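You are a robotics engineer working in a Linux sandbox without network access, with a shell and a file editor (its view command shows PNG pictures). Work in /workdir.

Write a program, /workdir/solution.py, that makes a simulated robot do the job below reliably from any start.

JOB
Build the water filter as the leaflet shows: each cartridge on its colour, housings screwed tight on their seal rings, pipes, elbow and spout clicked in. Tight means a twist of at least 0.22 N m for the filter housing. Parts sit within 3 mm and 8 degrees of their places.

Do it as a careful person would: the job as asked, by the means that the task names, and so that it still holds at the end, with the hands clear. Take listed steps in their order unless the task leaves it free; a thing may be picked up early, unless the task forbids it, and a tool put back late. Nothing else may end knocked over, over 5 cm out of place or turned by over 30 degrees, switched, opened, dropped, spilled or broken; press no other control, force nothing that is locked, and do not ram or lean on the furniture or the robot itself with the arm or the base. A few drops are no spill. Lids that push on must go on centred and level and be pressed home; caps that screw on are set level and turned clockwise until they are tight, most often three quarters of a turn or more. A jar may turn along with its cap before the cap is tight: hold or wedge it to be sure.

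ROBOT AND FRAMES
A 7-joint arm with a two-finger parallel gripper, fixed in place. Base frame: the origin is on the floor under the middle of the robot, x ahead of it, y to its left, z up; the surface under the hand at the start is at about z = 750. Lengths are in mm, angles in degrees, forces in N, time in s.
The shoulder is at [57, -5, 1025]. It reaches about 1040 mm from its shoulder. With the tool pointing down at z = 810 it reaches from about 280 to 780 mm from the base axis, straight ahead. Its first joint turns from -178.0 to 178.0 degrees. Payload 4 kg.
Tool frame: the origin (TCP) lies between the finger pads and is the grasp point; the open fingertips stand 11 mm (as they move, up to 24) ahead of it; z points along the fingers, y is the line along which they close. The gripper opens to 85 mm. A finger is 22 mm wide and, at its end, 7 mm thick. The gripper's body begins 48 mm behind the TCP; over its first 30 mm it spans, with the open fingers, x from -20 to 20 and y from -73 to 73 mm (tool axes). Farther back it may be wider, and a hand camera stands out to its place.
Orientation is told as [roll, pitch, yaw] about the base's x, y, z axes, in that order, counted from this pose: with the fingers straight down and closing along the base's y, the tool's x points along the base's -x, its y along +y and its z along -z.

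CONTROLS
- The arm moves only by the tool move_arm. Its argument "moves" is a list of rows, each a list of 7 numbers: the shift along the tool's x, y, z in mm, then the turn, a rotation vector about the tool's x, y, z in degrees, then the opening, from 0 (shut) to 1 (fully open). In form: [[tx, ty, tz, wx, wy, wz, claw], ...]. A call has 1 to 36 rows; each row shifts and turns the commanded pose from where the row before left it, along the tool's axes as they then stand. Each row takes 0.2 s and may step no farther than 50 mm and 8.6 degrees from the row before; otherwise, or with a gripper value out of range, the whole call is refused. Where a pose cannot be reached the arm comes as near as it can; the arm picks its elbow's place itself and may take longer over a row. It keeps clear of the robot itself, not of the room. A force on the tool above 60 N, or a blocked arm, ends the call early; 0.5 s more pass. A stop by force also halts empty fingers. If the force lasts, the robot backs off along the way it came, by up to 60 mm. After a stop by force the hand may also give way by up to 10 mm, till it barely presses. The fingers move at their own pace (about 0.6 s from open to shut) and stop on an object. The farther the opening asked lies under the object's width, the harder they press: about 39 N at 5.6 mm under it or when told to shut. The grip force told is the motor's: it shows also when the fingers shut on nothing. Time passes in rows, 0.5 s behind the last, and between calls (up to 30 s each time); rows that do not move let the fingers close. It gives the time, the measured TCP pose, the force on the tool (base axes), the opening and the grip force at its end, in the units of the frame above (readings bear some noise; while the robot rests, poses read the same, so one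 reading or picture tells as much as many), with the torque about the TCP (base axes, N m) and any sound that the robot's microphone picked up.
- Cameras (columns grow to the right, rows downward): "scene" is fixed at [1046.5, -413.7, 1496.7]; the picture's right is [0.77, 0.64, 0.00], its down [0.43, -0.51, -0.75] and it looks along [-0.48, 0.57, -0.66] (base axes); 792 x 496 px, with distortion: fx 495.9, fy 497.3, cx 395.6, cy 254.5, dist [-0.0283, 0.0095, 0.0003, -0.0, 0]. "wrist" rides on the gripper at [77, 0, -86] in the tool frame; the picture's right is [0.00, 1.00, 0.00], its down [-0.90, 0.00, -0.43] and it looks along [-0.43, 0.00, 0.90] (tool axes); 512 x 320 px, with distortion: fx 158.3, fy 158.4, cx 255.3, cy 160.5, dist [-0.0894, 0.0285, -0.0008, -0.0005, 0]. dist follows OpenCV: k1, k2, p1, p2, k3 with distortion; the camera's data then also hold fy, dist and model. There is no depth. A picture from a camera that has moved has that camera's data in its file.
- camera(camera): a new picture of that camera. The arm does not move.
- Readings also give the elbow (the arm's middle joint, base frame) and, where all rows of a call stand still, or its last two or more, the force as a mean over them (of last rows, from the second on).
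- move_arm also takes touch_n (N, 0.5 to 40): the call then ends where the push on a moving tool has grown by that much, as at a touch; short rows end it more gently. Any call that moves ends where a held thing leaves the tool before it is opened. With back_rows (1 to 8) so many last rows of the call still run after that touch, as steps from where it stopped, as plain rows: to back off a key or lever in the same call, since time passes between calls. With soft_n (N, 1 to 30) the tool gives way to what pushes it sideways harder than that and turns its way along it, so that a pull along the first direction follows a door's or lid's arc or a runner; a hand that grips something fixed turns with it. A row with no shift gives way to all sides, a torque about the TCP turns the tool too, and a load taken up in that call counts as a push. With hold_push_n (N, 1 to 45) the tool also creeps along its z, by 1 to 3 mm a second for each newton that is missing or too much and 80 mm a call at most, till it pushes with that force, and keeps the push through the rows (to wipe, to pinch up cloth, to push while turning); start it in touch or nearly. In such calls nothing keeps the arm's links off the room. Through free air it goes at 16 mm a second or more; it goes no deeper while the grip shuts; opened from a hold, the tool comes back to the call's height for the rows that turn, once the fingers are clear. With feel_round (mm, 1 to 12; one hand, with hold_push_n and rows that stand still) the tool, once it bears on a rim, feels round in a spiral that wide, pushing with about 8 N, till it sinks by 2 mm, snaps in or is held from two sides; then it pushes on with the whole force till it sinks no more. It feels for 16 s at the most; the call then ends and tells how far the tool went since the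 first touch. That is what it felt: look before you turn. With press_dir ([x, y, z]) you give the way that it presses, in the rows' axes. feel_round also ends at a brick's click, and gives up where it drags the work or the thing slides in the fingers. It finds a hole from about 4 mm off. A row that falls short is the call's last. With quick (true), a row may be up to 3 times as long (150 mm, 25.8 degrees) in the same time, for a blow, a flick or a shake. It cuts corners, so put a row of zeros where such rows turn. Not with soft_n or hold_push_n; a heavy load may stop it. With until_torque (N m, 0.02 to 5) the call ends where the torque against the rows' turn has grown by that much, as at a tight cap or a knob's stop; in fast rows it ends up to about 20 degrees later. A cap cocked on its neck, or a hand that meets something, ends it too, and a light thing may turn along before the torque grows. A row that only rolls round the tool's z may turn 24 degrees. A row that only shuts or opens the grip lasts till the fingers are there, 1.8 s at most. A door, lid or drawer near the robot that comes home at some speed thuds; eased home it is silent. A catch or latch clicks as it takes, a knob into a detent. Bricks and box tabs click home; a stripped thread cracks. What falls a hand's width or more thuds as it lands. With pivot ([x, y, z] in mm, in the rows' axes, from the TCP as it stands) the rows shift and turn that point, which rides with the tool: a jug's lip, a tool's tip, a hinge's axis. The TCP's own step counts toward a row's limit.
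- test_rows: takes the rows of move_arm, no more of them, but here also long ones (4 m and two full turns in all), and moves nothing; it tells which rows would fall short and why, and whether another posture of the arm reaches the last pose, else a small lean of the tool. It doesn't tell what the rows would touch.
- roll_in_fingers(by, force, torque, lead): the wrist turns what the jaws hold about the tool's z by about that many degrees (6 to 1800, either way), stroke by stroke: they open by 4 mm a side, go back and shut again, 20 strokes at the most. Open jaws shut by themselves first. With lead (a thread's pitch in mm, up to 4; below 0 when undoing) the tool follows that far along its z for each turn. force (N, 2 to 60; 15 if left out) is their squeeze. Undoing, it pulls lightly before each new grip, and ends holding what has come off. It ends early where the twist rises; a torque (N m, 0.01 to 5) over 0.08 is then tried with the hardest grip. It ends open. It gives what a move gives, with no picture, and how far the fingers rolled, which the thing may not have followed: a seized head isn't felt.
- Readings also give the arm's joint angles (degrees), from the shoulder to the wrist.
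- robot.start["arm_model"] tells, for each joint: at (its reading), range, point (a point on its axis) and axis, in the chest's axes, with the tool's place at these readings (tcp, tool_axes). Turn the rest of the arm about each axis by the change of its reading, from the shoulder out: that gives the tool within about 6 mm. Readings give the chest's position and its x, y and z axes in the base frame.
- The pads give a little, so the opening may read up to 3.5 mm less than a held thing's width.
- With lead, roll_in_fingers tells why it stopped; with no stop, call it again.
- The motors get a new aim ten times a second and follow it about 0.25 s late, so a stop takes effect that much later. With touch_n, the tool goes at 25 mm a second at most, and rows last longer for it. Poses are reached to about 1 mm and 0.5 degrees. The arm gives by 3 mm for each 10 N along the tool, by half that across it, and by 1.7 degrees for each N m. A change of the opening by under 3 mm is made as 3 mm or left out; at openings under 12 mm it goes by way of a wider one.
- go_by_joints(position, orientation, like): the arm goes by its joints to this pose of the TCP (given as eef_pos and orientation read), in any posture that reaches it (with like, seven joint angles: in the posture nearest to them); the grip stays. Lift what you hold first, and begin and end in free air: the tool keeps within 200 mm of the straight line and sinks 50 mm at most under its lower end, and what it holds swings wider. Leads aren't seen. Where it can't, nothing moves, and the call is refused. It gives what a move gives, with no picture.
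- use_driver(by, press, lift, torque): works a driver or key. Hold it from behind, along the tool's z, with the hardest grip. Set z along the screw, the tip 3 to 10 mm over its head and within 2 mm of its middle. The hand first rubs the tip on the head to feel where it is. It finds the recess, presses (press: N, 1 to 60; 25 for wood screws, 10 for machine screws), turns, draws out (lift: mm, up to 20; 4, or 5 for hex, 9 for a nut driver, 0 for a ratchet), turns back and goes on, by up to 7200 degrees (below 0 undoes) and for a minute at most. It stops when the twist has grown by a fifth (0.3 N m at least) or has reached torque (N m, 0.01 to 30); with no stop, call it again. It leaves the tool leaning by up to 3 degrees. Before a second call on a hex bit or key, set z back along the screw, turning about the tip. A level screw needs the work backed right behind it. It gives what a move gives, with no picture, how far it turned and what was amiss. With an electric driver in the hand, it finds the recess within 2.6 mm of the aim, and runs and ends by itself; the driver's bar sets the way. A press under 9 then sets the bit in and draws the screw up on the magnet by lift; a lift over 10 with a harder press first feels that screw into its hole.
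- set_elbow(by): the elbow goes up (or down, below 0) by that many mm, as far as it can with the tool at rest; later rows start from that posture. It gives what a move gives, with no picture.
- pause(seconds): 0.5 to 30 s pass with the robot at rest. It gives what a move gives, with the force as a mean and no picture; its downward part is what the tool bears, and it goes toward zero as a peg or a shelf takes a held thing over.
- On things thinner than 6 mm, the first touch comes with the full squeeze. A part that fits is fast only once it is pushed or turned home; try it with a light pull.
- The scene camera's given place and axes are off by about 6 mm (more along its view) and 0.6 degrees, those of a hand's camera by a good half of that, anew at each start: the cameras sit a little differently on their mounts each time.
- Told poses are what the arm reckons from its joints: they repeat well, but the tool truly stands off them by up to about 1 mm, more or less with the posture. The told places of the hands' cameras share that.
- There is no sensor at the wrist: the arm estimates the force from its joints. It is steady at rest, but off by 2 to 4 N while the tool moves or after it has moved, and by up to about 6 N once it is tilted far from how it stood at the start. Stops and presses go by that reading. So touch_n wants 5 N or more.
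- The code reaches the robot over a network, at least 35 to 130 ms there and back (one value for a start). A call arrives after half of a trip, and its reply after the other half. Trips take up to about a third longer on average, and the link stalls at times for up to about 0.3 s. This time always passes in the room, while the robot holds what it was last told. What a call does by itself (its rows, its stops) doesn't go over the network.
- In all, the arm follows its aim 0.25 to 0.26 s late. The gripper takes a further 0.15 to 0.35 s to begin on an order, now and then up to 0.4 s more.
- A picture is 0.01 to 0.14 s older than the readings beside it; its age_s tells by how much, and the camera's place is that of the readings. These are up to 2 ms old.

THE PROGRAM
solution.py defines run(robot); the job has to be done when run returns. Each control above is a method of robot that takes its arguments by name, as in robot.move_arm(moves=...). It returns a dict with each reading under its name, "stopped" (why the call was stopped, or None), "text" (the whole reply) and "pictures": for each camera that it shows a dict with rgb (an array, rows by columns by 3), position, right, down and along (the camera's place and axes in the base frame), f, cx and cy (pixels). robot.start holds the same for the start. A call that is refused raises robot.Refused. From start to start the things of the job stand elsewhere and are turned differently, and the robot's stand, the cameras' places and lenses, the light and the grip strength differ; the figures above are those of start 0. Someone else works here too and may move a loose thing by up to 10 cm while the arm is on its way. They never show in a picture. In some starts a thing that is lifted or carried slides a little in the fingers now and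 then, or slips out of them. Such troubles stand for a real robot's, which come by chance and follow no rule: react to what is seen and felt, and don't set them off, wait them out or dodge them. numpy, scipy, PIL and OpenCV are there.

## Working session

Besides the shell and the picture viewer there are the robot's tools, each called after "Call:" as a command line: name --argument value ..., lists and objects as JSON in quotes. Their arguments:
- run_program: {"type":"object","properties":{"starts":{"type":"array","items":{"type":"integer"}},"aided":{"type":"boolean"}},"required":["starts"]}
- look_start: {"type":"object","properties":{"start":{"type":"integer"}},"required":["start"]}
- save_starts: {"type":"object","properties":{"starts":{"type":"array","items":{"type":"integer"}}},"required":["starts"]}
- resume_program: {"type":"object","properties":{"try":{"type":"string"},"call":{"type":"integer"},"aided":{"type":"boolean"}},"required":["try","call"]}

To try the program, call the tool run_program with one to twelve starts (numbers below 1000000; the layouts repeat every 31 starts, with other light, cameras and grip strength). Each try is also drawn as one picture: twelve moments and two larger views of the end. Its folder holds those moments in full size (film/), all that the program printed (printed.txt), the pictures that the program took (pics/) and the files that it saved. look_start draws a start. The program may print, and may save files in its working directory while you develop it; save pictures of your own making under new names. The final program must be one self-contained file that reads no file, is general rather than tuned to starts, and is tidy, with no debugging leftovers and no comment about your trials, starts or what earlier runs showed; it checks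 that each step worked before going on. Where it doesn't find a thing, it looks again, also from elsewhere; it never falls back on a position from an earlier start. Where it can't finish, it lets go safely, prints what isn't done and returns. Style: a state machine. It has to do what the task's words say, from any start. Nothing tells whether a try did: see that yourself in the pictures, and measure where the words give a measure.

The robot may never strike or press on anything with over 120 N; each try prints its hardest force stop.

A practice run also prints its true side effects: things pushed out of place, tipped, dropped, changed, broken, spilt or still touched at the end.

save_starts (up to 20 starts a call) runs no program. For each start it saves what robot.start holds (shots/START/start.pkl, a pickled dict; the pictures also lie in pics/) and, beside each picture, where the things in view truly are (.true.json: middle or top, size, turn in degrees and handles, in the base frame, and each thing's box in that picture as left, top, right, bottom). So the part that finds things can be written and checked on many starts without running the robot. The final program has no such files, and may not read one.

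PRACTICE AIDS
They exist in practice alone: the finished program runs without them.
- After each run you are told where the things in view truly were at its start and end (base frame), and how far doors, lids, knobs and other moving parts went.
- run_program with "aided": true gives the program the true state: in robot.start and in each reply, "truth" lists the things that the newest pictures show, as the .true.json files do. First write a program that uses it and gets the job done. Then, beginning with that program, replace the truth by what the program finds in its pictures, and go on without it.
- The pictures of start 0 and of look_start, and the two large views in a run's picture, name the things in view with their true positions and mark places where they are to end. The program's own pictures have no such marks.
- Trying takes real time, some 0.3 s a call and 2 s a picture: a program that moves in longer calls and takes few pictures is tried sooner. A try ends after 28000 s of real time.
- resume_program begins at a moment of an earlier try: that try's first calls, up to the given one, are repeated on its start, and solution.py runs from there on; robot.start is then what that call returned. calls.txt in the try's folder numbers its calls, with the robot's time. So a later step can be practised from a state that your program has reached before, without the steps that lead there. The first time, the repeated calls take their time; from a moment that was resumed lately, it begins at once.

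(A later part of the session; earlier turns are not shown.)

```bash
cd /workdir; cat src/h_scene.py src/j_move.py
```

```text
# ---------------------------------------------------------------------------------------------- the scene

SURE, LIKELY, DOUBTFUL = 0.62, 0.48, 0.35  # shares of a part's edges that must be found in the pictures


@dataclass(eq=False)
class Thing:
    kind: Kind
    pose: np.ndarray
    mounted: bool = False

    @property
    def middle(self):
        return apply(self.pose, self.kind.shape.middle)

    @property
    def skin(self):
        return apply(self.pose, self.kind.shape.skin)

    @property
    def pieces(self):
        return [apply(self.pose, piece) for piece in self.kind.shape.pieces]


def on_tray(T):
    """The level pose on the tray's floor that is nearest to T."""
    return shift(*T[:2, 3], TRAY_Z) @ turn(Z, bearing(T[:3, 0]))


def base_pattern():
    ports = np.array([(*port.start[:2], TRAY_Z + SOCKET_TOP - 4) for port in PORTS if port.colour == BLUE])
    return [Marks(outline(*BASE_HALF - 9, TRAY_Z + DECK, 35), WHITE, True),
            Marks(outline(*BASE_HALF + 12, TRAY_Z + DECK, 35), WHITE, False),
            Marks(ports, WHITE, False), Marks(ports * [1, -1.25, 1], WHITE, True)]


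def tray_pattern():
    return [Marks(outline(*TRAY_HALF - inset, TRAY_Z, 45), SLATE, inset > 0) for inset in (-12, -5, 9)]


def stand_pattern():
    def circles(radii):
        return np.array([stand.end + TRAY_Z * Z + radius * heading(angle)
                         for stand, radius in zip(STANDS, radii) for angle in range(0, 360, 60)])

    return [Marks(circles(stand.bore - 2.5 for stand in STANDS), SHADE, True, 2),
            Marks(circles((stand.bore + stand.radius) / 2 for stand in STANDS), SHADE, False)]


def leaflet_pattern():
    def border(inset):
        xs, zs = np.linspace(-1, 1, 15) * (LEAFLET_HALF - inset), np.linspace(30, 150, 6)
        points = np.vstack([lattice(xs, [0], [inset]), lattice(xs[[0, -1]], [0], zs)])
        return apply(shift(0, 0, TABLE_Z) @ LEAFLET_LEAN, points)

    return [Marks(border(8), WHITE, True), Marks(border(-8), WHITE, False)]


class Scene:
    """Where everything is, as far as it has been seen."""

    def __init__(self):
        self.base = self.tray = self.leaflet = None
        self.things = []
        self.ground = np.zeros((0, 3))  # places where the tray or the table has been seen
        self.snags = []  # poses at which the hand failed to get hold of a part

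    def loose(self, kind):
        return [thing for thing in self.things if thing.kind is kind and not thing.mounted]

    def missing(self, kind):
        return kind.count - sum(thing.kind is kind for thing in self.things)

    def fixtures(self):
        """Convex pieces of everything but the parts and the tray."""
        pieces = [] if self.base is None else [apply(self.base, piece) for piece in BASE.pieces]
        if self.leaflet is not None:
            pieces += [apply(self.leaflet, LEAFLET), apply(self.leaflet, LEAFLET_STAND)]
        return pieces

    def obstacles(self, *without):
        pieces = self.fixtures() + [thing.skin for thing in self.things if thing not in without]
        return np.vstack(pieces + ([] if self.tray is None else [apply(self.tray, TRAY.skin)]) + [np.zeros((0, 3))])

    def floor(self, points):
        """The height of the tray or the table under points."""
        if self.tray is None:
            return np.full(np.shape(points)[:-1], TRAY_Z)
        inside = (np.abs(apply(inverse(self.tray), points)[..., :2]) < TRAY_HALF + 3).all(-1)
        return np.where(inside, TRAY_Z, TABLE_Z)

    def over_base(self, point, margin=0.0):
        return (np.abs(apply(inverse(self.base), point)[:2]) < BASE_HALF + margin).all()

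    def unhidden(self, views, point, *without):
        """The views less what other parts in front of a point, the base's ports and the spout's holder hide."""
        def in_front(thing, view):
            eye = view.pose[:3, 3]
            return np.linalg.norm(thing.skin - eye, axis=1).min() < np.linalg.norm(point - eye)

        others = [thing for thing in self.things if thing not in without]
        screens = [(BASE, self.base)] if self.over_base(point, 30) else []
        screens += [(TRAY, self.tray)] if np.linalg.norm(apply(inverse(self.tray), point)[:2] - HOLDER) < 40 else []
        return [view.without([piece for thing in others if in_front(thing, view) for piece in thing.pieces], screens) for view in views]

    def locate_base(self, views, centre, half):
        """Search for the base; returns how well it fits."""
        guesses = Evidence(views, centre, half, 5.0).search(base_pattern(), range(0, 360, 5), 2, apart=60)
        poses = [shift(0, 0, TRAY_Z) @ guess.pose @ flip for guess in guesses for flip in turns(2)]
        fits = [fit_pose(BASE, guess, views, [12, 12, 0.5, 0.1, 0.1, 4]) for guess in poses]
        return max(fits, key=lambda fit: fit.support)

    def locate_surroundings(self, views):
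        evidence = Evidence(views, self.base[:3, 3], 560, 4.0)
        rough = evidence.search(tray_pattern(), range(0, 180, 3))[0].pose
        facing = bearing(rough[:3, 0]) + 180 * (rough[:2, 1] @ rough[:2, 3] < 0)
        guess = Evidence(views, rough[:3, 3], 440, 2.0).search(tray_pattern() + stand_pattern(), facing + np.arange(-2, 2.1, 0.5))[0]
        self.tray = shift(0, 0, TRAY_Z) @ guess.pose
        clear = [view.without([apply(self.base, BASE.skin)]) for view in views]
        guess = Evidence(clear, self.tray[:3, 3], 680, 4.0).search(leaflet_pattern(), bearing(self.tray[:3, 0]) + np.arange(-40, 41, 2))[0]
        self.leaflet = shift(0, 0, TABLE_Z) @ guess.pose if guess.score > 0.25 else None

    def neck_colours(self, views):
        """The kinds of cartridge in the order of the necks, by the colours of the necks' floors."""
        def match(kind, at):
            points = apply(self.base @ shift(*at, DECK), [12 * heading(angle) for angle in range(0, 360, 30)])[None]
            shown = [(view.sample(view.match[kind.shape.colour[0]], view.project(points)), view.shows(view.project(points))) for view in views]
            return sum((value * seen).sum() for value, seen in shown)

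        return max(permutations(CARTRIDGES), key=lambda kinds: sum(match(kind, at) for kind, at in zip(kinds, NECKS)))

    def map_ground(self, views):
        """Note the places on and beside the tray where there is a surface to put things on."""
        places = apply(self.tray, lattice(np.arange(-500, 501, 20), np.arange(-130, 251, 20), [0]))
        evidence = Evidence(views, self.tray[:3, 3], 640, 5.0)
        seen = cv2.blur(evidence.layer(GROUND, round(TRAY_Z / evidence.LEVEL)), (19, 19))
        i, j = np.rint((places[:, :2] - evidence.corner) / evidence.step).astype(int).T
        places[:, 2] = self.floor(places)
        self.ground = places[(places[:, 2] == TRAY_Z) | (seen[i, j] > 0.75)]

    def move_base(self, new):
        for thing in self.things:
            if thing.mounted:
                thing.pose = new @ inverse(self.base) @ thing.pose
        self.base = new

    def refit_base(self, views, hidden=()):
        """Fit the base anew, looking past the parts on and round it."""
        hidden = list(hidden) + [piece for thing in self.things for piece in thing.pieces if piece[:, 2].max() > TRAY_Z + DECK]
        return fit_pose(BASE, on_tray(self.base), [view.without(hidden) for view in views], [1.5, 1.5, 0.4, 0.15, 0.15, 0.6])

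    def refit(self, thing, views, slack=(3, 3, 2, 6, 6, 6), reaches=FAR, same=None, frame=None):
        views = self.unhidden(best_views(views, thing.skin[::7], 4), thing.middle, thing, same)
        if not views:
            return Fit(thing.pose, 0.0, 0.0, 0)
        return fit_pose(thing.kind.shape, thing.pose, views, slack, reaches, frame)

    def measure(self, thing, views, square=True):
        """Fit a loose part anew; if it rests on a known surface, that sets its height."""
        fit = self.refit(thing, views)
        shape, T = thing.kind.shape, thing.kind.squared(fit.pose) if square else fit.pose
        fit = fit._replace(pose=T)
        for rest in thing.kind.rests:
            up = T[:3, :3] @ rest.orientation[2, :3]
            if angle_between(up, Z) < (5 if thing.kind is SPOUTS else 3.5):
                T = about(apply(T, shape.middle), aligning(up, Z)) @ T
        skin = apply(T, shape.skin)
        height = (skin[:, 2] - self.floor(skin)).min()
        excess = min((height - level for level in ((0, RAIL_TOP) if thing.kind is RINGS else (0,))), key=abs)
        if abs(excess) < (2.5 if thing.kind is SPOUTS else 4):
            resting_fit = self.refit(Thing(thing.kind, raised(T, -excess)), views, (3, 3, 0.1, 0.2, 0.2, 4), (3, 2, 2), thing)
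            if resting_fit.support > fit.support - 0.12:
                return resting_fit._replace(support=max(fit.support, resting_fit.support))
        return fit

    def plausible(self, thing):
        """A part neither floats nor passes through another."""
        skin = thing.skin
        height = (skin[:, 2] - self.floor(skin)).min()
        others = np.vstack([apply(self.base, BASE.skin)] + [other.skin for other in self.things if other is not thing])
        others = others[np.linalg.norm(others - thing.middle, axis=1) < thing.kind.shape.reach + 10]
        gap = thing.kind.shape.distance(apply(inverse(thing.pose), others)).min() if len(others) else np.inf
        return height > -6 and gap > -4 and (height < 14 or gap < 5)

    def search(self, kind, views, centre, half, on_deck=False, slant=0):
        """Fits of a kind of part, lying flat or at a slant, at the places where its colours show."""
        floor, around = (TRAY_Z + DECK, WHITE) if on_deck else (TRAY_Z - 1, GROUND)
        known = [piece for thing in self.things for piece in thing.pieces] + ([] if on_deck else self.fixtures())
        evidence = Evidence([view.without(known) for view in views], centre, half, unseen={around: 0.5})
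        guesses = []
        for rest in kind.rests:
            for axis in (0, 90, 180, 270) if slant and rest.period > 1 else (0,):
                orientation = turn(heading(axis), slant) @ rest.orientation
                placed = resting(kind.shape, orientation, floor + (RAIL_TOP if kind is RINGS and not slant else 0))
                yaws = np.arange(0, 360 if slant else rest.period, 10 if kind.shape.reach > 60 else 15)
                found = evidence.search(pattern_of(kind.shape, placed, around), yaws, self.missing(kind) + 4)
                guesses += [guess._replace(pose=guess.pose @ placed) for guess in found
                            if guess.score > 0.08 and np.hypot(*guess.pose[:2, 3]) < 1080]
        guesses = sorted(guesses, key=lambda guess: -guess.score)[:20]
        return [self.refit(Thing(kind, guess.pose), views, (4, 4, 4, 10, 10, 8)) for guess in guesses]

    def adopt(self, kind, fits, least):
        """Take the best of the fits for the parts of the kind that are missing."""
        for fit in sorted(fits, key=lambda each: -each.proof):
            thing = Thing(kind, fit.pose)
            twice = any(np.linalg.norm(thing.middle - other.middle) < 8 for other in self.loose(kind))
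            if fit.proof > least and fit.sought > 35 and self.missing(kind) and not twice and self.plausible(thing):
                self.things.append(thing)

    def search_holder(self, views):
        """Add the spout if it stands in its holder, where it mirrors the ground and is hard to see."""
        poses = [self.tray @ shift(*HOLDER, 0) @ turn(Z, yaw) for yaw in range(0, 360, 20)]
        fit = max((self.refit(Thing(SPOUTS, T), views, (1.5, 1.5, 0.2, 1.5, 1.5, 10), frame=T) for T in poses), key=lambda each: each.support)
        if fit.support > 0.27 and fit.sought > 70:
            self.things.append(Thing(SPOUTS, fit.pose))

    def find_missing(self, views, centre, half, kinds=KINDS, slants=(0, 12, 24, 40, 60), least=LIKELY):
        """Search on the tray and the table and then on the base: for parts that lie flat, then for those that lean."""
        fits = {kind: [] for kind in kinds}
        for slant, on_deck, kind in product(slants, (False, True), kinds):
            if self.missing(kind):
                fits[kind] += self.search(kind, views, *((self.base[:3, 3], 180) if on_deck else (centre, half)), on_deck, slant)
                self.adopt(kind, fits[kind], LIKELY)
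            if kind is SPOUTS and self.missing(kind) and not slant and not on_deck:
                self.search_holder(views)
        for kind in kinds:
            self.adopt(kind, fits[kind], least)


# ---------------------------------------------------------------------------------------------- moving about


class Mover:
    """Takes the hand, and the part that it holds, from place to place and looks at things."""

    def __init__(self, arm, eye, scene):
        self.arm, self.eye, self.scene = arm, eye, scene
        self.carried = self.load = None

    def room(self):
        return Room(self.scene, self.arm.kinematics, self.carried)

    def holds(self):
        return self.load is not None and self.arm.width > max(SHUT, self.load.width - 6)

    def require(self, arrived):
        if self.load and not self.holds():
            raise Trouble(f'the {self.carried.kind.name} slipped out of the fingers')
        if not arrived:
            raise Trouble(f'a move ended early: {self.arm.stopped or "out of reach"}')

    def travel(self, target):
        """Rise, swing over at the travelling height and come down to the target."""
        arm, room = self.arm, self.room()
        step = 25.0 if self.load else 40.0
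        high, end = (room.overhead(T, arm.width, self.load) for T in (arm.tool, target))
        solved = arm.kinematics.solve(end)
        if solved is None:
            raise Trouble('the place is out of reach')
        if np.linalg.norm(high[:3, 3] - arm.tool[:3, 3]) > 3:
            self.require(arm.move(high, step) or np.linalg.norm(arm.force) < 15)
        count = int(max(np.abs(solved[0] - arm.joints).max() / 6.5, np.linalg.norm(end[:3, 3] - arm.tool[:3, 3]) / step)) + 1
        shares = np.linspace(0, 1, count + 1)[:, None]
        path = arm.kinematics.forward(arm.joints + shares * (solved[0] - arm.joints))
        offset = untwist(inverse(path[0]) @ arm.tool)
        path = [room.overhead(T @ twist(offset * (1 - share)), arm.width, self.load) for T, share in zip(path[1:-1], shares[1:])]
        if not arm.follow(path + [end]):
            self.require(np.linalg.norm(arm.force) < 15)
            self.require(arm.move(room.overhead(raised(arm.tool, 50), arm.width, self.load), step) or np.linalg.norm(arm.force) < 15)
            self.require(arm.go_by_joints(room.overhead(raised(end, 50), arm.width, self.load), solved[0]))
            self.require(arm.move(end, step))
        if end[2, 3] > target[2, 3] + 0.5:
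            self.require(arm.move(target, 15, touch_n=15))
        self.require(True)

    def viewpoint(self, point, height, aside=0.0, azimuth=0.0, leans=(0, 15, 30, 45)):
        """A tool pose whose camera looks down on a point, from a little to its side; as near to that as the arm can."""
        kinematics, radial, room = self.arm.kinematics, bearing(point), self.room()
        for outward, share in product((0, 60, 120), (1, 0.75, 0.5, 0)):
            facing, tools = radial + share * azimuth, []
            for lean in leans:
                tool = pointing((0, 0, 0), facing, lean)
                camera = point + height * (Z - np.tan(np.radians(lean - 8)) * heading(facing))
                camera += aside * heading(radial + 90) + outward * heading(radial)
                tools.append(shift(camera - (tool @ self.eye.mount)[:3, 3]) @ tool)
            for tool in sorted(tools, key=lambda T: max(kinematics.stretch(T), kinematics.span - 10)):
                tool = room.overhead(tool, self.arm.width, self.load)
                if kinematics.solve(tool) is not None:
                    return tool
        raise Trouble('the place cannot be looked at')

    def look_at(self, point, height=240.0, **options):
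        self.travel(self.viewpoint(point, height, **options))
        return self.eye.look()

    def close_on(self, thing, grasp, tool):
        """Come at a part along the fingers and close them on it."""
        arm = self.arm
        self.require(arm.move(backed(tool, 14), 16, touch_n=15) and arm.move(tool, 7, rest=1, touch_n=9))
        arm.set_opening(0)
        arm.follow([arm.aim], rest=1)
        if not -4.5 < arm.width - grasp.width < 4:
            closed = arm.width
            arm.set_opening(grasp.opening)
            raise Trouble(f'the fingers closed to {closed:.0f} mm, not on the {thing.kind.name}')
        held = inverse(arm.tool) @ thing.pose
        self.carried, self.load = thing, Load(thing.kind.shape, shift(0, -(held @ grasp.pose)[1, 3], 0) @ held, arm.width)

    def lift(self, height):
        """Lift the part straight up; tells whether it came free, and stops pulling if it holds fast."""
        arm, free = self.arm, self.arm.force
        stuck = not arm.rise(height, step=5, touch_n=11) and arm.force[2] < free[2] - 5
        self.require(True)
        if stuck:
            arm.unload(free)
        return not stuck

    def let_go(self):
        """Open the fingers as far as there is room, and draw them back."""
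        arm, room, thing = self.arm, self.room(), self.carried
        skin = apply(self.load.pose, self.load.shape.skin)
        way = [arm.tool, *straight(arm.tool, backed(arm.tool, STAND_OFF), 15)]

        def clear(width):
            own = min(box_distance(finger_boxes(width), skin + [0, 0, back]).min() for back in range(0, int(STAND_OFF), 6))
            return min(own - 2, *(room.hand_gap(T, width) for T in way), 3.0)

        thing.pose = arm.tool @ self.load.pose
        self.carried = self.load = None
        arm.set_opening(max((min(arm.width + play, FULL_WIDTH) for play in (20, 15, 10)), key=clear))
        self.require(arm.move(backed(arm.tool, STAND_OFF), 12))
```

```bash
cd /workdir; cat src/k_machine.py | sed -n 1,300p
```

```text
# ---------------------------------------------------------------------------------------------- the job

LIGHT_PUSH, HELD_PUSH, FIRM_PUSH = 9.0, 24.0, 36.0
TIGHT, TIGHT_ENOUGH = 0.4, 0.3  # N m; the twist that a housing is screwed to, and the least that counts
PITCH, STROKE_STEP = 3.0, 7.5
CAP_WIDTH, CAP_GRIP = 33.8, 114.0  # the height of the fingertips on the cap leaves the housing's dome free
MOST_TROUBLES, MOST_TRANSFERS = 8, 14

# Heights of a part's foot over the base's: where it ends, where the hand takes it, where it counts as entered and where
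# it meets its seat; its free way above; and how it is held out. A ring is held out with its far side dipped.
Seating = namedtuple('Seating', 'home release entered rim rise poise', defaults=[UPRIGHT])
PLUGGED = Seating(38.3, 38.3, 45.0, SOCKET_TOP, 27.0)
SLIPPED_ON = Seating(DECK, NECK_TOP + 0.5, NECK_TOP + 3.5, NECK_TOP + 3, 20.0, about((*RING_WALL, 0), turn(Y, -3)) @ shift(-0.4, 0, 0))
LOWERED_IN = Seating(DECK, DECK, DECK + 7, NECK_TOP, 35.0)
SCREWED_ON = Seating(40.5, 49.6, 51.4, NECK_TOP, 98.0)
Step = namedtuple('Step', 'kind at seating')
Origin = namedtuple('Origin', 'pose tool')  # where a part was taken, and how the hand stood

RETRY_OFFSETS = ((0, 0), (2.2, 0), (-2.2, 0), (0, 2), (0, -2), (4.5, 0), (-4.5, 0))  # along and across the line of sight

# The slack of a part's pose in the fingers, and the slides (along x, along z, about y) from which it is sought.
# A picture tells little of how far the shiny spout is from the camera.
HELD, HELD_SHINY = (0.8, 0.4, 0.8, 1.5, 2.2, 3.0), (0.1, 0.4, 0.1, 1.5, 0.1, 3.0)
FALLEN, SLID = (0.4, 0.4, 4, 0.3, 0.3, 0.3), (6, 1, 6, 5, 15, 5)
SLIDES = ((0, 0, 0), (5, 0, 0), (-5, 0, 0), (0, 5, 0), (0, 10, 0), (0, 0, 12), (0, 0, -12), (0, 0, 25), (0, 0, -25))


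class State(Enum):
    FIND_KIT = auto()
    SURVEY = auto()
    NEXT_STEP = auto()
    LOCATE = auto()
    PLAN = auto()
    PICK = auto()
    CARRY = auto()
    SEAT = auto()
    SET_DOWN = auto()
    CHECK = auto()
    PRESS = auto()
    SWIVEL = auto()
    SCREW = auto()
    INSPECT = auto()
    RECOVER = auto()
    GIVE_UP = auto()
    END = auto()


class Builder:
    """The state machine: each state is the method of its name and returns the next state."""

    def __init__(self, robot):
        self.robot = robot
        self.arm, self.scene = Arm(robot), Scene()
        self.eye = Eye(self.arm)
        self.mover = Mover(self.arm, self.eye, self.scene)
        self.planner = Planner(self.scene, self.arm.kinematics)
        self.steps, self.done = None, []  # the steps that are left, and (step, part) for those that are done
        self.part = self.transfer = self.origin = self.grip = None
        self.views = []
        self.troubles = self.transfers = self.inspections = 0
        self.pressed = False

    def run(self):
        state = State.FIND_KIT
        while state is not State.END:
            try:
                state = getattr(self, state.name.lower())()
            except (Trouble, self.robot.Refused) as trouble:
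                print(f'{state.name}: {trouble}')
                self.troubles += 1
                state = State.END if state is State.GIVE_UP else State.GIVE_UP if self.troubles > MOST_TROUBLES else State.RECOVER

    @property
    def step(self):
        return self.steps[0]

    def seat_pose(self, step, height):
        return self.scene.base @ shift(*step.at, height)

    def offset(self, step, T):
        """How far a part's pose is from its place: a shift and a rotation vector."""
        home = self.seat_pose(step, step.seating.home)
        return min((untwist(inverse(home) @ T @ twin) for twin in step.kind.twins), key=lambda miss: np.linalg.norm(miss[3:]))

    def entered(self, step, T):
        """Whether a part with this pose stands in its seat, home or not."""
        miss, lean = self.offset(step, T), angle_between(T[:3, 2], Z)
        if step.kind is RINGS:
            return np.hypot(*miss[:2]) < 4 and lean < 25 and miss[2] + DECK < NECK_TOP + 4
        return np.hypot(*miss[:2]) < 4 and lean < 12 and miss[2] + step.seating.home < step.seating.entered + 3.5

    def count_attempt(self, weight=1):
        self.transfers += weight
        if self.transfers > MOST_TRANSFERS:
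            self.troubles = MOST_TROUBLES
            raise Trouble(f'the {self.step.kind.name} has been tried too often')

    # ------------------------------------------------------------------ finding things

    def find_kit(self):
        """Find the base, set the hand camera right by it, and read the order of the cartridges off its necks."""
        arm, scene, mover = self.arm, self.scene, self.mover
        overview = View(self.robot.camera(camera='scene')['pictures']['scene'], [])
        fit = scene.locate_base([overview], (450, 0), 750)
        radial = bearing(fit.pose[:3, 3] if fit.support > LIKELY else arm.tool[:3, 3])
        high = pointing(430 * heading(radial) + 1100 * Z, radial)
        mover.require(arm.go_by_joints(high, arm.kinematics.solve(high)[0]))
        views = [self.eye.look()]
        if fit.support < LIKELY or self.troubles:
            for side in (-50, 50, 0):
                mover.travel(turn(Z, side) @ high)
                views.append(self.eye.look())
            fit = scene.locate_base(views, (450, 0), 750)
        scene.base = fit.pose
        scene.locate_surroundings(views + [overview])
        deck = apply(scene.base, (0, 0, DECK))
        self.views = [mover.look_at(deck, 225, azimuth=azimuth, leans=leans)
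                      for azimuth, leans in ((115, [0]), (0, [0]), (0, [35, 25, 15]), (-110, [0]), (-110, [-20]))]
        scene.base = scene.locate_base(self.views, deck, 120).pose
        self.views += self.sweep()
        scene.base = self.eye.calibrate(self.views, on_tray(scene.base))
        if scene.refit_base(self.views[:5]).support < SURE:
            raise Trouble('the base is not found')
        scene.locate_surroundings(self.views)
        scene.map_ground(self.views)
        self.steps = ([Step(PIPES, at, PLUGGED) for at in PIPE_SEATS] + [Step(ELBOWS, INLET, PLUGGED)]
                      + [Step(RINGS, at, SLIPPED_ON) for at in NECKS]
                      + [Step(kind, at, LOWERED_IN) for kind, at in zip(scene.neck_colours(self.views[:5]), NECKS)]
                      + [Step(HOUSINGS, at, SCREWED_ON) for at in NECKS] + [Step(SPOUTS, OUTLET, PLUGGED)])
        self.find_parts()
        return State.NEXT_STEP

    def sweep(self, xs=(-340, -170, 0, 170, 340), ys=(-80, 90), height=300):
        """Views of the tray from a grid of places above it."""
        places = [(x, y, 0) for k, x in enumerate(xs) for y in ys[::(-1) ** k]]
        return [self.mover.look_at(apply(self.scene.tray, place), height) for place in places]

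    def find_parts(self):
        """Find the parts that are not yet mounted, from further places if need be; one may already stand in its seat."""
        scene, self.part = self.scene, None
        known = [thing for thing in scene.things if not thing.mounted and not scene.over_base(thing.middle)]
        fits = [scene.measure(thing, self.views) for thing in known]
        scene.things = ([thing for thing in scene.things if thing.mounted]
                        + [Thing(thing.kind, fit.pose) for thing, fit in zip(known, fits) if fit.proof > DOUBTFUL])
        if self.transfers and scene.missing(self.step.kind):
            step = self.step
            fit = max((self.seen_at_seat(step, Thing(step.kind, self.seat_pose(step, DECK) @ turn(Z, yaw)), self.views)
                       for yaw in range(0, 360 if step.kind.swivels else 1, 45)), key=lambda each: each.support)
            if fit.support > LIKELY:
                scene.things.append(Thing(step.kind, fit.pose))
        scene.find_missing(self.views, scene.tray[:3, 3], 600, slants=[0])
        if any(scene.missing(kind) for kind in KINDS):
            self.views += self.sweep((480, 255, 85, -85, -255, -480), (-150, 0, 200), 250)
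            scene.find_missing(self.views, scene.tray[:3, 3], 600, least=DOUBTFUL)

    def survey(self):
        """Find the base and the loose parts anew; look from further places if one is missing."""
        scene = self.scene
        self.arm.set_opening(FULL_WIDTH)
        self.views = self.sweep()
        fit = scene.refit_base(self.views)
        if fit.support < LIKELY:
            fit = max(fit, scene.locate_base(self.views, scene.tray[:3, 3], 500), key=lambda each: each.support)
        scene.move_base(fit.pose)
        self.find_parts()
        if self.steps and not scene.loose(self.step.kind):
            self.troubles += 2
            raise Trouble(f'no {self.step.kind.name} is found')
        return State.NEXT_STEP

    def next_step(self):
        if not self.steps:
            return State.INSPECT
        loose = self.scene.loose(self.step.kind)
        if not loose:
            return State.SURVEY
        home = self.seat_pose(self.step, 0)[:2, 3]
        at_seat = [thing for thing in loose if np.linalg.norm(thing.pose[:2, 3] - home) < 25]
        self.part = min(at_seat or loose, key=self.planner.ease)
        return State.CHECK if self.entered(self.step, self.part.pose) else State.LOCATE

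    def locate(self):
        """Measure the step's part closely, and see whether the parts round it are still where they were."""
        scene, part = self.scene, self.part
        self.arm.set_opening(FULL_WIDTH)
        centre = part.middle
        self.views = [self.mover.look_at(np.r_[centre[:2], TRAY_Z], aside=aside, height=250) for aside in (80, -80)]
        lost = []
        for thing in [thing for thing in scene.things if not thing.mounted and np.linalg.norm(thing.middle - centre) < 260]:
            fit = scene.measure(thing, self.views)
            if fit.support > LIKELY:
                thing.pose = fit.pose
            elif thing is part or (fit.support < 0.25 and fit.sought > 40):
                lost.append(thing)
        scene.things = [thing for thing in scene.things if thing not in lost]
        for thing in lost:
            scene.find_missing(self.views, thing.middle, 170, [thing.kind], least=DOUBTFUL if thing is part else LIKELY)
        if any(scene.missing(thing.kind) for thing in lost):
            raise Trouble(f'a {lost[0].kind.name} is no longer where it was')
        self.part = min(scene.loose(part.kind), key=lambda thing: np.linalg.norm(thing.middle - centre))
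        return State.PLAN if np.linalg.norm(self.part.middle - centre) < 40 else State.NEXT_STEP

    # ------------------------------------------------------------------ moving a part

    def plan(self):
        self.count_attempt()
        seating = self.step.seating
        self.transfer = self.planner.plan(self.part, Place(self.seat_pose(self.step, seating.release), seating.rise, True))
        if self.transfer is NO_TRANSFER:
            raise Trouble(f'the {self.step.kind.name} cannot be taken')
        return State.PICK

    def pick(self):
        """Look once more from just before the part, then take it and lift it."""
        arm, scene, mover = self.arm, self.scene, self.mover
        _, thing, grasp, twin, _ = self.transfer
        arm.set_opening(grasp.opening)
        planned = thing.pose @ twin @ grasp.pose
        mover.travel(backed(planned, STAND_OFF))
        view = self.eye.look()
        fit = scene.measure(thing, self.views + [view], square=False)
        near = scene.refit(Thing(thing.kind, fit.pose), [view], (0.7, 0.7, 0.5, 1, 1, 1), (3, 2), thing)
        if near.support < 0.33 and near.sought > 15:
            self.troubles += 1
            return State.LOCATE
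        thing.pose = fit.pose @ twin
        tool = thing.pose @ grasp.pose
        if self.planner.room(thing).hand_gap(tool, grasp.opening) < -1:
            self.views.append(view)
            return State.PLAN
        try:
            mover.close_on(thing, grasp, tool)
            self.origin = Origin(thing.pose, tool)
            if not mover.lift(self.planner.lift(thing.kind)):
                raise Trouble(f'the {thing.kind.name} holds fast')
        except Trouble:
            self.planner.failed.append((thing.kind, grasp))
            scene.snags.append(tool)
            raise
        self.grip, self.pressed, arm.sounds = mover.load.pose, False, ''
        return State.CARRY

    def fit_load(self, view, grip, slack=None, **options):
        slack = slack or (HELD_SHINY if self.mover.carried.kind is SPOUTS else HELD)
        pads = view.tool @ shift(0, 0, fingertip(view.width) - 6)
        return fit_pose(self.mover.load.shape, view.tool @ grip, [view], slack, frame=pads, **options)

    def kept_grip(self, view, grip, certainty):
        """The fit of the part if it still sits as in `grip`; one that strays far from that has no support."""
        fit = self.fit_load(view, grip, reaches=NEAR)
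        strayed = np.linalg.norm((fit.pose - view.tool @ grip)[:3, 3]) > 3.5 / certainty ** 2
        return fit._replace(support=0.0) if strayed else fit

    def slid_grip(self, view):
        """The best fit of the part if it has slid in the fingers: most likely straight down, else by turning."""
        guess, shiny = view.tool @ self.grip, self.mover.carried.kind is SPOUTS
        fits = [self.fit_load(view, self.grip, reaches=NEAR)]
        if not shiny or angle_between(guess[:3, 2], Z) < 45:
            fits += [fit_pose(self.mover.load.shape, raised(guess, -drop), [view], FALLEN, NEAR) for drop in (6, 12, 18, 26)]
        if not shiny:
            turned = [self.fit_load(view, self.grip, SLID, nudge=np.array([x, 0, z, 0, tilt, 0])) for x, z, tilt in SLIDES]
            fits += [fit._replace(support=fit.support - 0.15) for fit in turned]
        return max(fits, key=lambda each: each.support)

    def examine_load(self, certainty=0.8):
        """Measure how the part sits in the fingers; a small change is believed if the picture supports it that well.

        A slide must show again from higher up, before another background.
        """
        mover, view = self.mover, self.eye.look()
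        mover.require(True)
        fit = self.kept_grip(view, self.grip, certainty)
        slid = self.slid_grip(view) if fit.support < 0.8 else fit
        if slid.support > max(fit.support + 0.15, SURE):
            grip = inverse(view.tool) @ slid.pose
            mover.lift(30)
            view = self.eye.look()
            fit, again = (self.kept_grip(view, each, certainty) for each in (self.grip, grip))
            if again.support > max(fit.support + 0.1, SURE):
                fit, self.grip = again, inverse(view.tool) @ again.pose
                mover.load = mover.load._replace(pose=self.grip)
        if fit.support > certainty:
            mover.load = mover.load._replace(pose=inverse(view.tool) @ fit.pose)
        mover.carried.pose = view.tool @ mover.load.pose
        return view

    def goal_tool(self):
        place = self.transfer.place
        return place.pose @ (self.step.seating.poise if place.seat else UPRIGHT) @ inverse(self.mover.load.pose)

    def align(self, height, offset=(0, 0)):
        """Look at the part and the base together, and bring the part over its seat at a height above its goal."""
        scene, place = self.scene, self.transfer.place
        fit = scene.refit_base([self.examine_load()])
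        if fit.support < 0.22 and fit.sought > 25:
            raise Trouble('the base is no longer where it was')
        if fit.support > LIKELY:
            self.transfer = self.transfer._replace(place=place._replace(pose=fit.pose @ inverse(scene.base) @ place.pose))
            scene.move_base(fit.pose)
        self.check_room()
```

```bash
cd /workdir; cat src/k_machine.py | sed -n 301,600p
```

```text
        sight = bearing(place.pose[:3, 3] - (self.arm.tool @ self.eye.mount)[:3, 3])
        self.mover.require(self.arm.move(shift(apply(turn(Z, sight), (*offset, height))) @ self.goal_tool(), 7, rest=1, touch_n=9))

    def check_room(self):
        if self.mover.room().hand_gap(self.goal_tool(), self.arm.width) < -2.5:
            raise Trouble('the part sits too badly in the fingers')

    def carry(self):
        place = self.transfer.place
        self.examine_load(0.55)
        self.grip = self.mover.load.pose
        self.check_room()
        self.mover.travel(raised(self.goal_tool(), place.rise))
        return State.SEAT if place.seat else State.SET_DOWN

    def set_down(self):
        """Lower the part until it touches, and let it go."""
        arm, mover = self.arm, self.mover
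        self.examine_load(0.65)
        goal = self.goal_tool()
        mover.require(arm.move(raised(goal, 8), touch_n=8))
        free = arm.settle()
        arm.sink(goal, free, 3.5, -8)
        arm.unload(free)
        mover.require(True)
        thing = mover.carried
        mover.let_go()
        thing.pose = thing.kind.lying(thing.pose, self.scene.floor(thing.middle))
        return State.LOCATE

    # ------------------------------------------------------------------ seating a part

    def seat(self):
        """Bring the part into its seat and let it go; where it does not go in, try again a little to the side."""
        arm, mover, seating = self.arm, self.mover, self.step.seating
        rim = seating.rim - seating.release
        if seating is SCREWED_ON:
            self.align(seating.rise - 4)
            mover.require(arm.move(raised(self.goal_tool(), rim + 15), 10, touch_n=9))
        self.align(rim + 9)
        for offset in RETRY_OFFSETS:
            self.align(rim + 3.5, offset)
            goal, free = self.goal_tool(), arm.settle()
            seated = self.lower_in(goal, free)
            arm.unload(free)
            if seated or not mover.holds() or not mover.lift(goal[2, 3] + rim + 9 - arm.aim[2, 3]):
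                mover.let_go()
                return State.CHECK
        raise Trouble(f'the {self.step.kind.name} does not go into its seat')

    def lower_in(self, goal, free):
        """Lower the part, rocking it under a light push where it binds, until it rests in its seat or clicks in."""
        arm, seating = self.arm, self.step.seating
        push, entered = LIGHT_PUSH if seating is PLUGGED else LIGHT_PUSH / 2, seating.entered - seating.release
        for radius in (1.2, 1.8):
            if not arm.sink(goal, free, push, entered) and self.mover.holds():
                arm.rock((arm.tool @ self.mover.load.pose)[:3, 3], radius)
        if not arm.sink(goal, free, push, entered):
            return False
        if arm.sink(goal, free, 4.5, 1.5 if seating is PLUGGED else -5) and 'snap' not in arm.sounds and arm.force[2] - free[2] < 4:
            return False  # nothing resists: the part has gone past its seat
        if seating is PLUGGED and 'snap' not in arm.sounds:
            arm.sink(goal, free, HELD_PUSH, -3)
        return True

    def seen_at_seat(self, step, part, views):
        """The best fit of a part that stands upright in its seat, at any of the heights that it can have there."""
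        seating, yaw = step.seating, self.offset(step, part.pose)[5] if step.kind.swivels else 0.0
        heights = np.arange(seating.home, seating.rim + 2, 4.5)
        slack = (1.0, 1.0, 2, 8, 8, 1) if step.kind is RINGS else (0.3, 0.3, 2, 1.2, 1.2, 10 if step.kind.swivels else 1)
        poses = [self.seat_pose(step, height) @ turn(Z, yaw + more) for height in heights for more in (0, -15, 15)[:1 + 2 * step.kind.swivels]]
        fits = [self.scene.refit(Thing(step.kind, T), views, slack, NEAR, part, T) for T in poses]
        return max(fits, key=lambda fit: fit.support)

    def look_at_seat(self, step, first=()):
        seat, height = self.seat_pose(step, DECK)[:3, 3], 290 if step.kind is SPOUTS else 225
        views = list(first) + [self.mover.look_at(seat, height, aside=aside) for aside in (90, -90)[len(first):]]
        fit = self.scene.refit_base(views)
        if fit.support > LIKELY:
            self.scene.move_base(fit.pose)
        return views

    def check(self):
        """See that the part is in its seat, and what it still needs."""
        step, part, arm = self.step, self.part, self.arm
        here = [self.eye.look()] if np.linalg.norm(arm.tool[:3, 3] - part.middle) < 160 else []
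        self.views = self.look_at_seat(step, here)
        fit = self.seen_at_seat(step, part, self.views)
        part.pose, miss = fit.pose, self.offset(step, fit.pose)
        if fit.support < DOUBTFUL or not self.entered(step, fit.pose):
            raise Trouble(f'the {step.kind.name} is not in its seat')
        if step.seating is SCREWED_ON:
            return State.SCREW
        if step.seating is SLIPPED_ON and (miss[2] > 4.5 or np.hypot(*miss[3:5]) > 10):
            return State.PRESS
        if step.seating is PLUGGED and 'snap' not in arm.sounds and not (self.pressed and miss[2] < 2.2):
            return State.PRESS
        if step.kind.swivels and abs(miss[5]) > 3:
            return State.SWIVEL
        return self.step_done()

    def step_done(self):
        self.part.pose, self.part.mounted = self.seat_pose(self.step, self.step.seating.home), True
        self.done.append((self.steps.pop(0), self.part))
        self.troubles = self.transfers = 0
        self.planner.failed, self.scene.snags = [], []
        self.arm.sounds = ''
        return State.NEXT_STEP

    def upright_at_home(self):
        yaw = self.offset(self.step, self.part.pose)[5] if self.step.kind.swivels else 0.0
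        return self.seat_pose(self.step, self.step.seating.home) @ turn(Z, yaw)

    def press(self):
        """Push a plug home with the fingertips, or wipe a ring off the rim of its neck on the side where it hangs."""
        arm, mover, plug = self.arm, self.mover, self.step.seating is PLUGGED
        self.count_attempt(3 if plug else 2)
        home, twins = self.upright_at_home(), self.part.kind.twins
        high_side = bearing(-self.part.pose[:3, 2])
        if not plug:
            twins = [turn(Z, high_side + more - bearing(home[:3, 0])) for more in (0, 12, -12)]
        push, goal = self.planner.push(self.part, home, twins)
        inward = shift(0 * X if plug else -4 * heading(high_side))
        above = inward @ raised(goal, 12)
        arm.set_opening(push.opening)
        mover.travel(backed(above, STAND_OFF))
        mover.require(arm.move(above, 12, touch_n=9))
        arm.set_opening(push.width)
        free = arm.settle()
        if plug:
            arm.move(goal, 4, touch_n=7)
        else:
            arm.move(inward @ raised(goal, 5.5), 3, rest=1, touch_n=9)
            arm.move(shift(0.4 * inward[:3, 3] / 4) @ raised(goal, 4.5), 1, rest=1)
        arm.sink(goal, free, FIRM_PUSH if plug else LIGHT_PUSH, -6 if plug else -1)
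        self.pressed = arm.force[2] - free[2] > FIRM_PUSH
        arm.unload(free)
        arm.set_opening(push.opening)
        mover.require(arm.rise(5 if plug else 15) and arm.move(backed(arm.tool, STAND_OFF), 15))
        return State.CHECK

    def swivel(self):
        """Turn the part in its socket to point the way that the leaflet shows."""
        arm, mover, part = self.arm, self.mover, self.part
        self.count_attempt(2)
        part.pose = self.upright_at_home()
        _, grasp, tools = self.planner.swivel(part, -self.offset(self.step, part.pose)[5])
        arm.set_opening(grasp.opening)
        mover.travel(backed(tools[0], STAND_OFF))
        mover.close_on(part, grasp, tools[0])
        arm.follow(tools[1:], rest=1, touch_n=15)
        mover.let_go()
        return State.CHECK

    def stroke(self):
        """Tool poses on the cap of the tight housing, in steps of a clockwise stroke; the tool leans if it has to."""
        room, centre = self.planner.room(self.part), self.seat_pose(self.step, SCREWED_ON.home + CAP_GRIP)[:3, 3]

        def free(T):
            return room.hand_gap(T, CAP_WIDTH + 12) > 0 and self.arm.kinematics.solve(T, raised(T, 20)) is not None

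        for lean in (0, 8, 15, 22, 30):
            grip = shift(0, 0, 11 * np.sin(np.radians(lean))) @ backed(pointing((0, 0, 0), 0, lean), fingertip(CAP_WIDTH))
            left, right = (list(takewhile(free, [shift(centre) @ turn(Z, bearing(centre) + side * angle) @ grip
                                                 for angle in np.arange(0, 128, STROKE_STEP)])) for side in (1, -1))
            if len(left) + len(right) > 16:
                return left[::-1] + right[1:]
        raise Trouble('the housing cannot be reached')

    def tighten(self):
        """Wind the arm up against the cap in small steps with the hardest grip; tells whether the cap takes the twist."""
        arm = self.arm
        free = arm.torque[2]
        arm.set_opening(0)
        for _ in range(12):
            if arm.torque[2] - free < TIGHT:
                arm.move(about(self.part.pose[:3, 3], turn(Z, -0.4)) @ arm.aim, rest=2)
        held = arm.torque[2]
        arm.set_opening(CAP_WIDTH + 12)
        return held - arm.torque[2] > TIGHT_ENOUGH

    def screw(self):
        """Turn the housing clockwise, stroke by stroke and following its thread down, until it takes the twist."""
        arm, mover, step = self.arm, self.mover, self.step
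        self.count_attempt(3)
        arc, height, tight = self.stroke(), max(self.offset(step, self.part.pose)[2], 0.0), False
        quick = angle_between(arc[0][:3, 2], -Z) < 1
        pace = 3 if quick else 1
        arc, descent = arc[::pace], PITCH * STROKE_STEP * pace / 360
        arm.set_opening(CAP_WIDTH + 12)
        mover.travel(raised(arc[0], height + 20))
        arm.settle()
        mover.require(arm.move(raised(arc[0], height), 7, touch_n=9))
        for _ in range(3 + 200 // (pace * len(arc))):
            arm.set_opening(CAP_WIDTH - 2.8)  # a grip that slips before the thread can suffer
            if arm.width < CAP_WIDTH - 1.8 or arm.width > CAP_WIDTH + 3.5:
                arm.set_opening(CAP_WIDTH + 12)
                raise Trouble('the fingers did not close on the cap')
            heights = np.maximum(height - descent * np.arange(len(arc)), 0)
            stopped = not arm.follow([raised(T, h) for T, h in zip(arc, heights)][1:], until_torque=TIGHT, quick=quick)
            arm.set_opening(CAP_WIDTH + 12)
            reached = int(np.argmin([np.linalg.norm(untwist(inverse(T) @ arm.tool)[3:]) for T in arc]))
            height = heights[reached]
            tight = (stopped or height == 0) and self.tighten()
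            if tight:
                break
            mover.require(arm.follow([raised(T, height) for T in arc[reached::-1]], rest=1, quick=quick))
        mover.require(arm.rise(35, step=12))
        fit = self.seen_at_seat(step, self.part, self.look_at_seat(step))
        self.part.pose = fit.pose
        if fit.support < DOUBTFUL:
            raise Trouble('the housing is not on its neck')
        return self.step_done() if tight and self.offset(step, fit.pose)[2] < 2.8 else State.SCREW

    # ------------------------------------------------------------------ ending

    def inspect(self):
        """See that the parts that show are still as they should be, and take the hand clear."""
        self.arm.set_opening(FULL_WIDTH)
        for at in (INLET, OUTLET):
            step, part = next((step, part) for step, part in self.done if step.at == at)
            fit = self.seen_at_seat(step, part, self.look_at_seat(step))
            miss = self.offset(step, fit.pose)
            if fit.support < DOUBTFUL or abs(miss[5]) > 5 or miss[2] > 3:
                self.inspections += 1
                self.done.remove((step, part))
                self.steps.append(step)
                self.part, part.pose, part.mounted, self.pressed = part, fit.pose, False, False
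                return State.CHECK if self.inspections < 4 else State.GIVE_UP
        self.mover.travel(self.mover.viewpoint(self.scene.base[:3, 3], 380))
        print('The water filter is built.')
        return State.END

    def way_back(self):
        """Where to put the held part down again: as it lay before or, if it has slid too far, with the hand as it stood."""
        load, origin = self.mover.load, self.origin
        tool = origin.pose @ inverse(load.pose)
        if self.arm.kinematics.solve(tool, raised(tool, 20)) is not None and self.mover.room().hand_gap(tool, load.width) > -1:
            return Place(origin.pose)
        before, now = (apply(T, load.shape.skin)[:, 2].min() for T in (origin.pose, origin.tool @ load.pose))
        return Place(raised(origin.tool @ load.pose, max(before - now, 0.0)))

    def recover(self):
        """Put down what the hand holds, get clear of the parts and look at everything anew."""
        arm, mover = self.arm, self.mover
        if not mover.load or arm.width < SHUT:
            mover.carried = mover.load = None
            arm.move(backed(arm.tool, 25), 10)
        elif mover.holds() and self.origin and mover.lift(max(25.0, self.goal_tool()[2, 3] + self.transfer.place.rise - arm.aim[2, 3])):
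            self.transfer, self.origin = self.transfer._replace(place=self.way_back()), None
            mover.travel(raised(self.goal_tool(), self.transfer.place.rise))
            self.set_down()
        else:
            free = arm.force if np.linalg.norm(arm.force) < 6 else np.zeros(3)
            arm.rise(-200, step=8, touch_n=8)
            arm.unload(free)
            mover.let_go()
        return State.FIND_KIT if self.steps is None else State.SURVEY

    def give_up(self):
        names = ['everything'] if self.steps is None else [step.kind.name for step in self.steps] or ['the last inspection']
        print('Not done: ' + ', '.join(names))
        self.recover()
        self.mover.travel(self.mover.room().overhead(self.arm.tool, self.arm.width))
        return State.END


def run(robot):
    Builder(robot).run()
```

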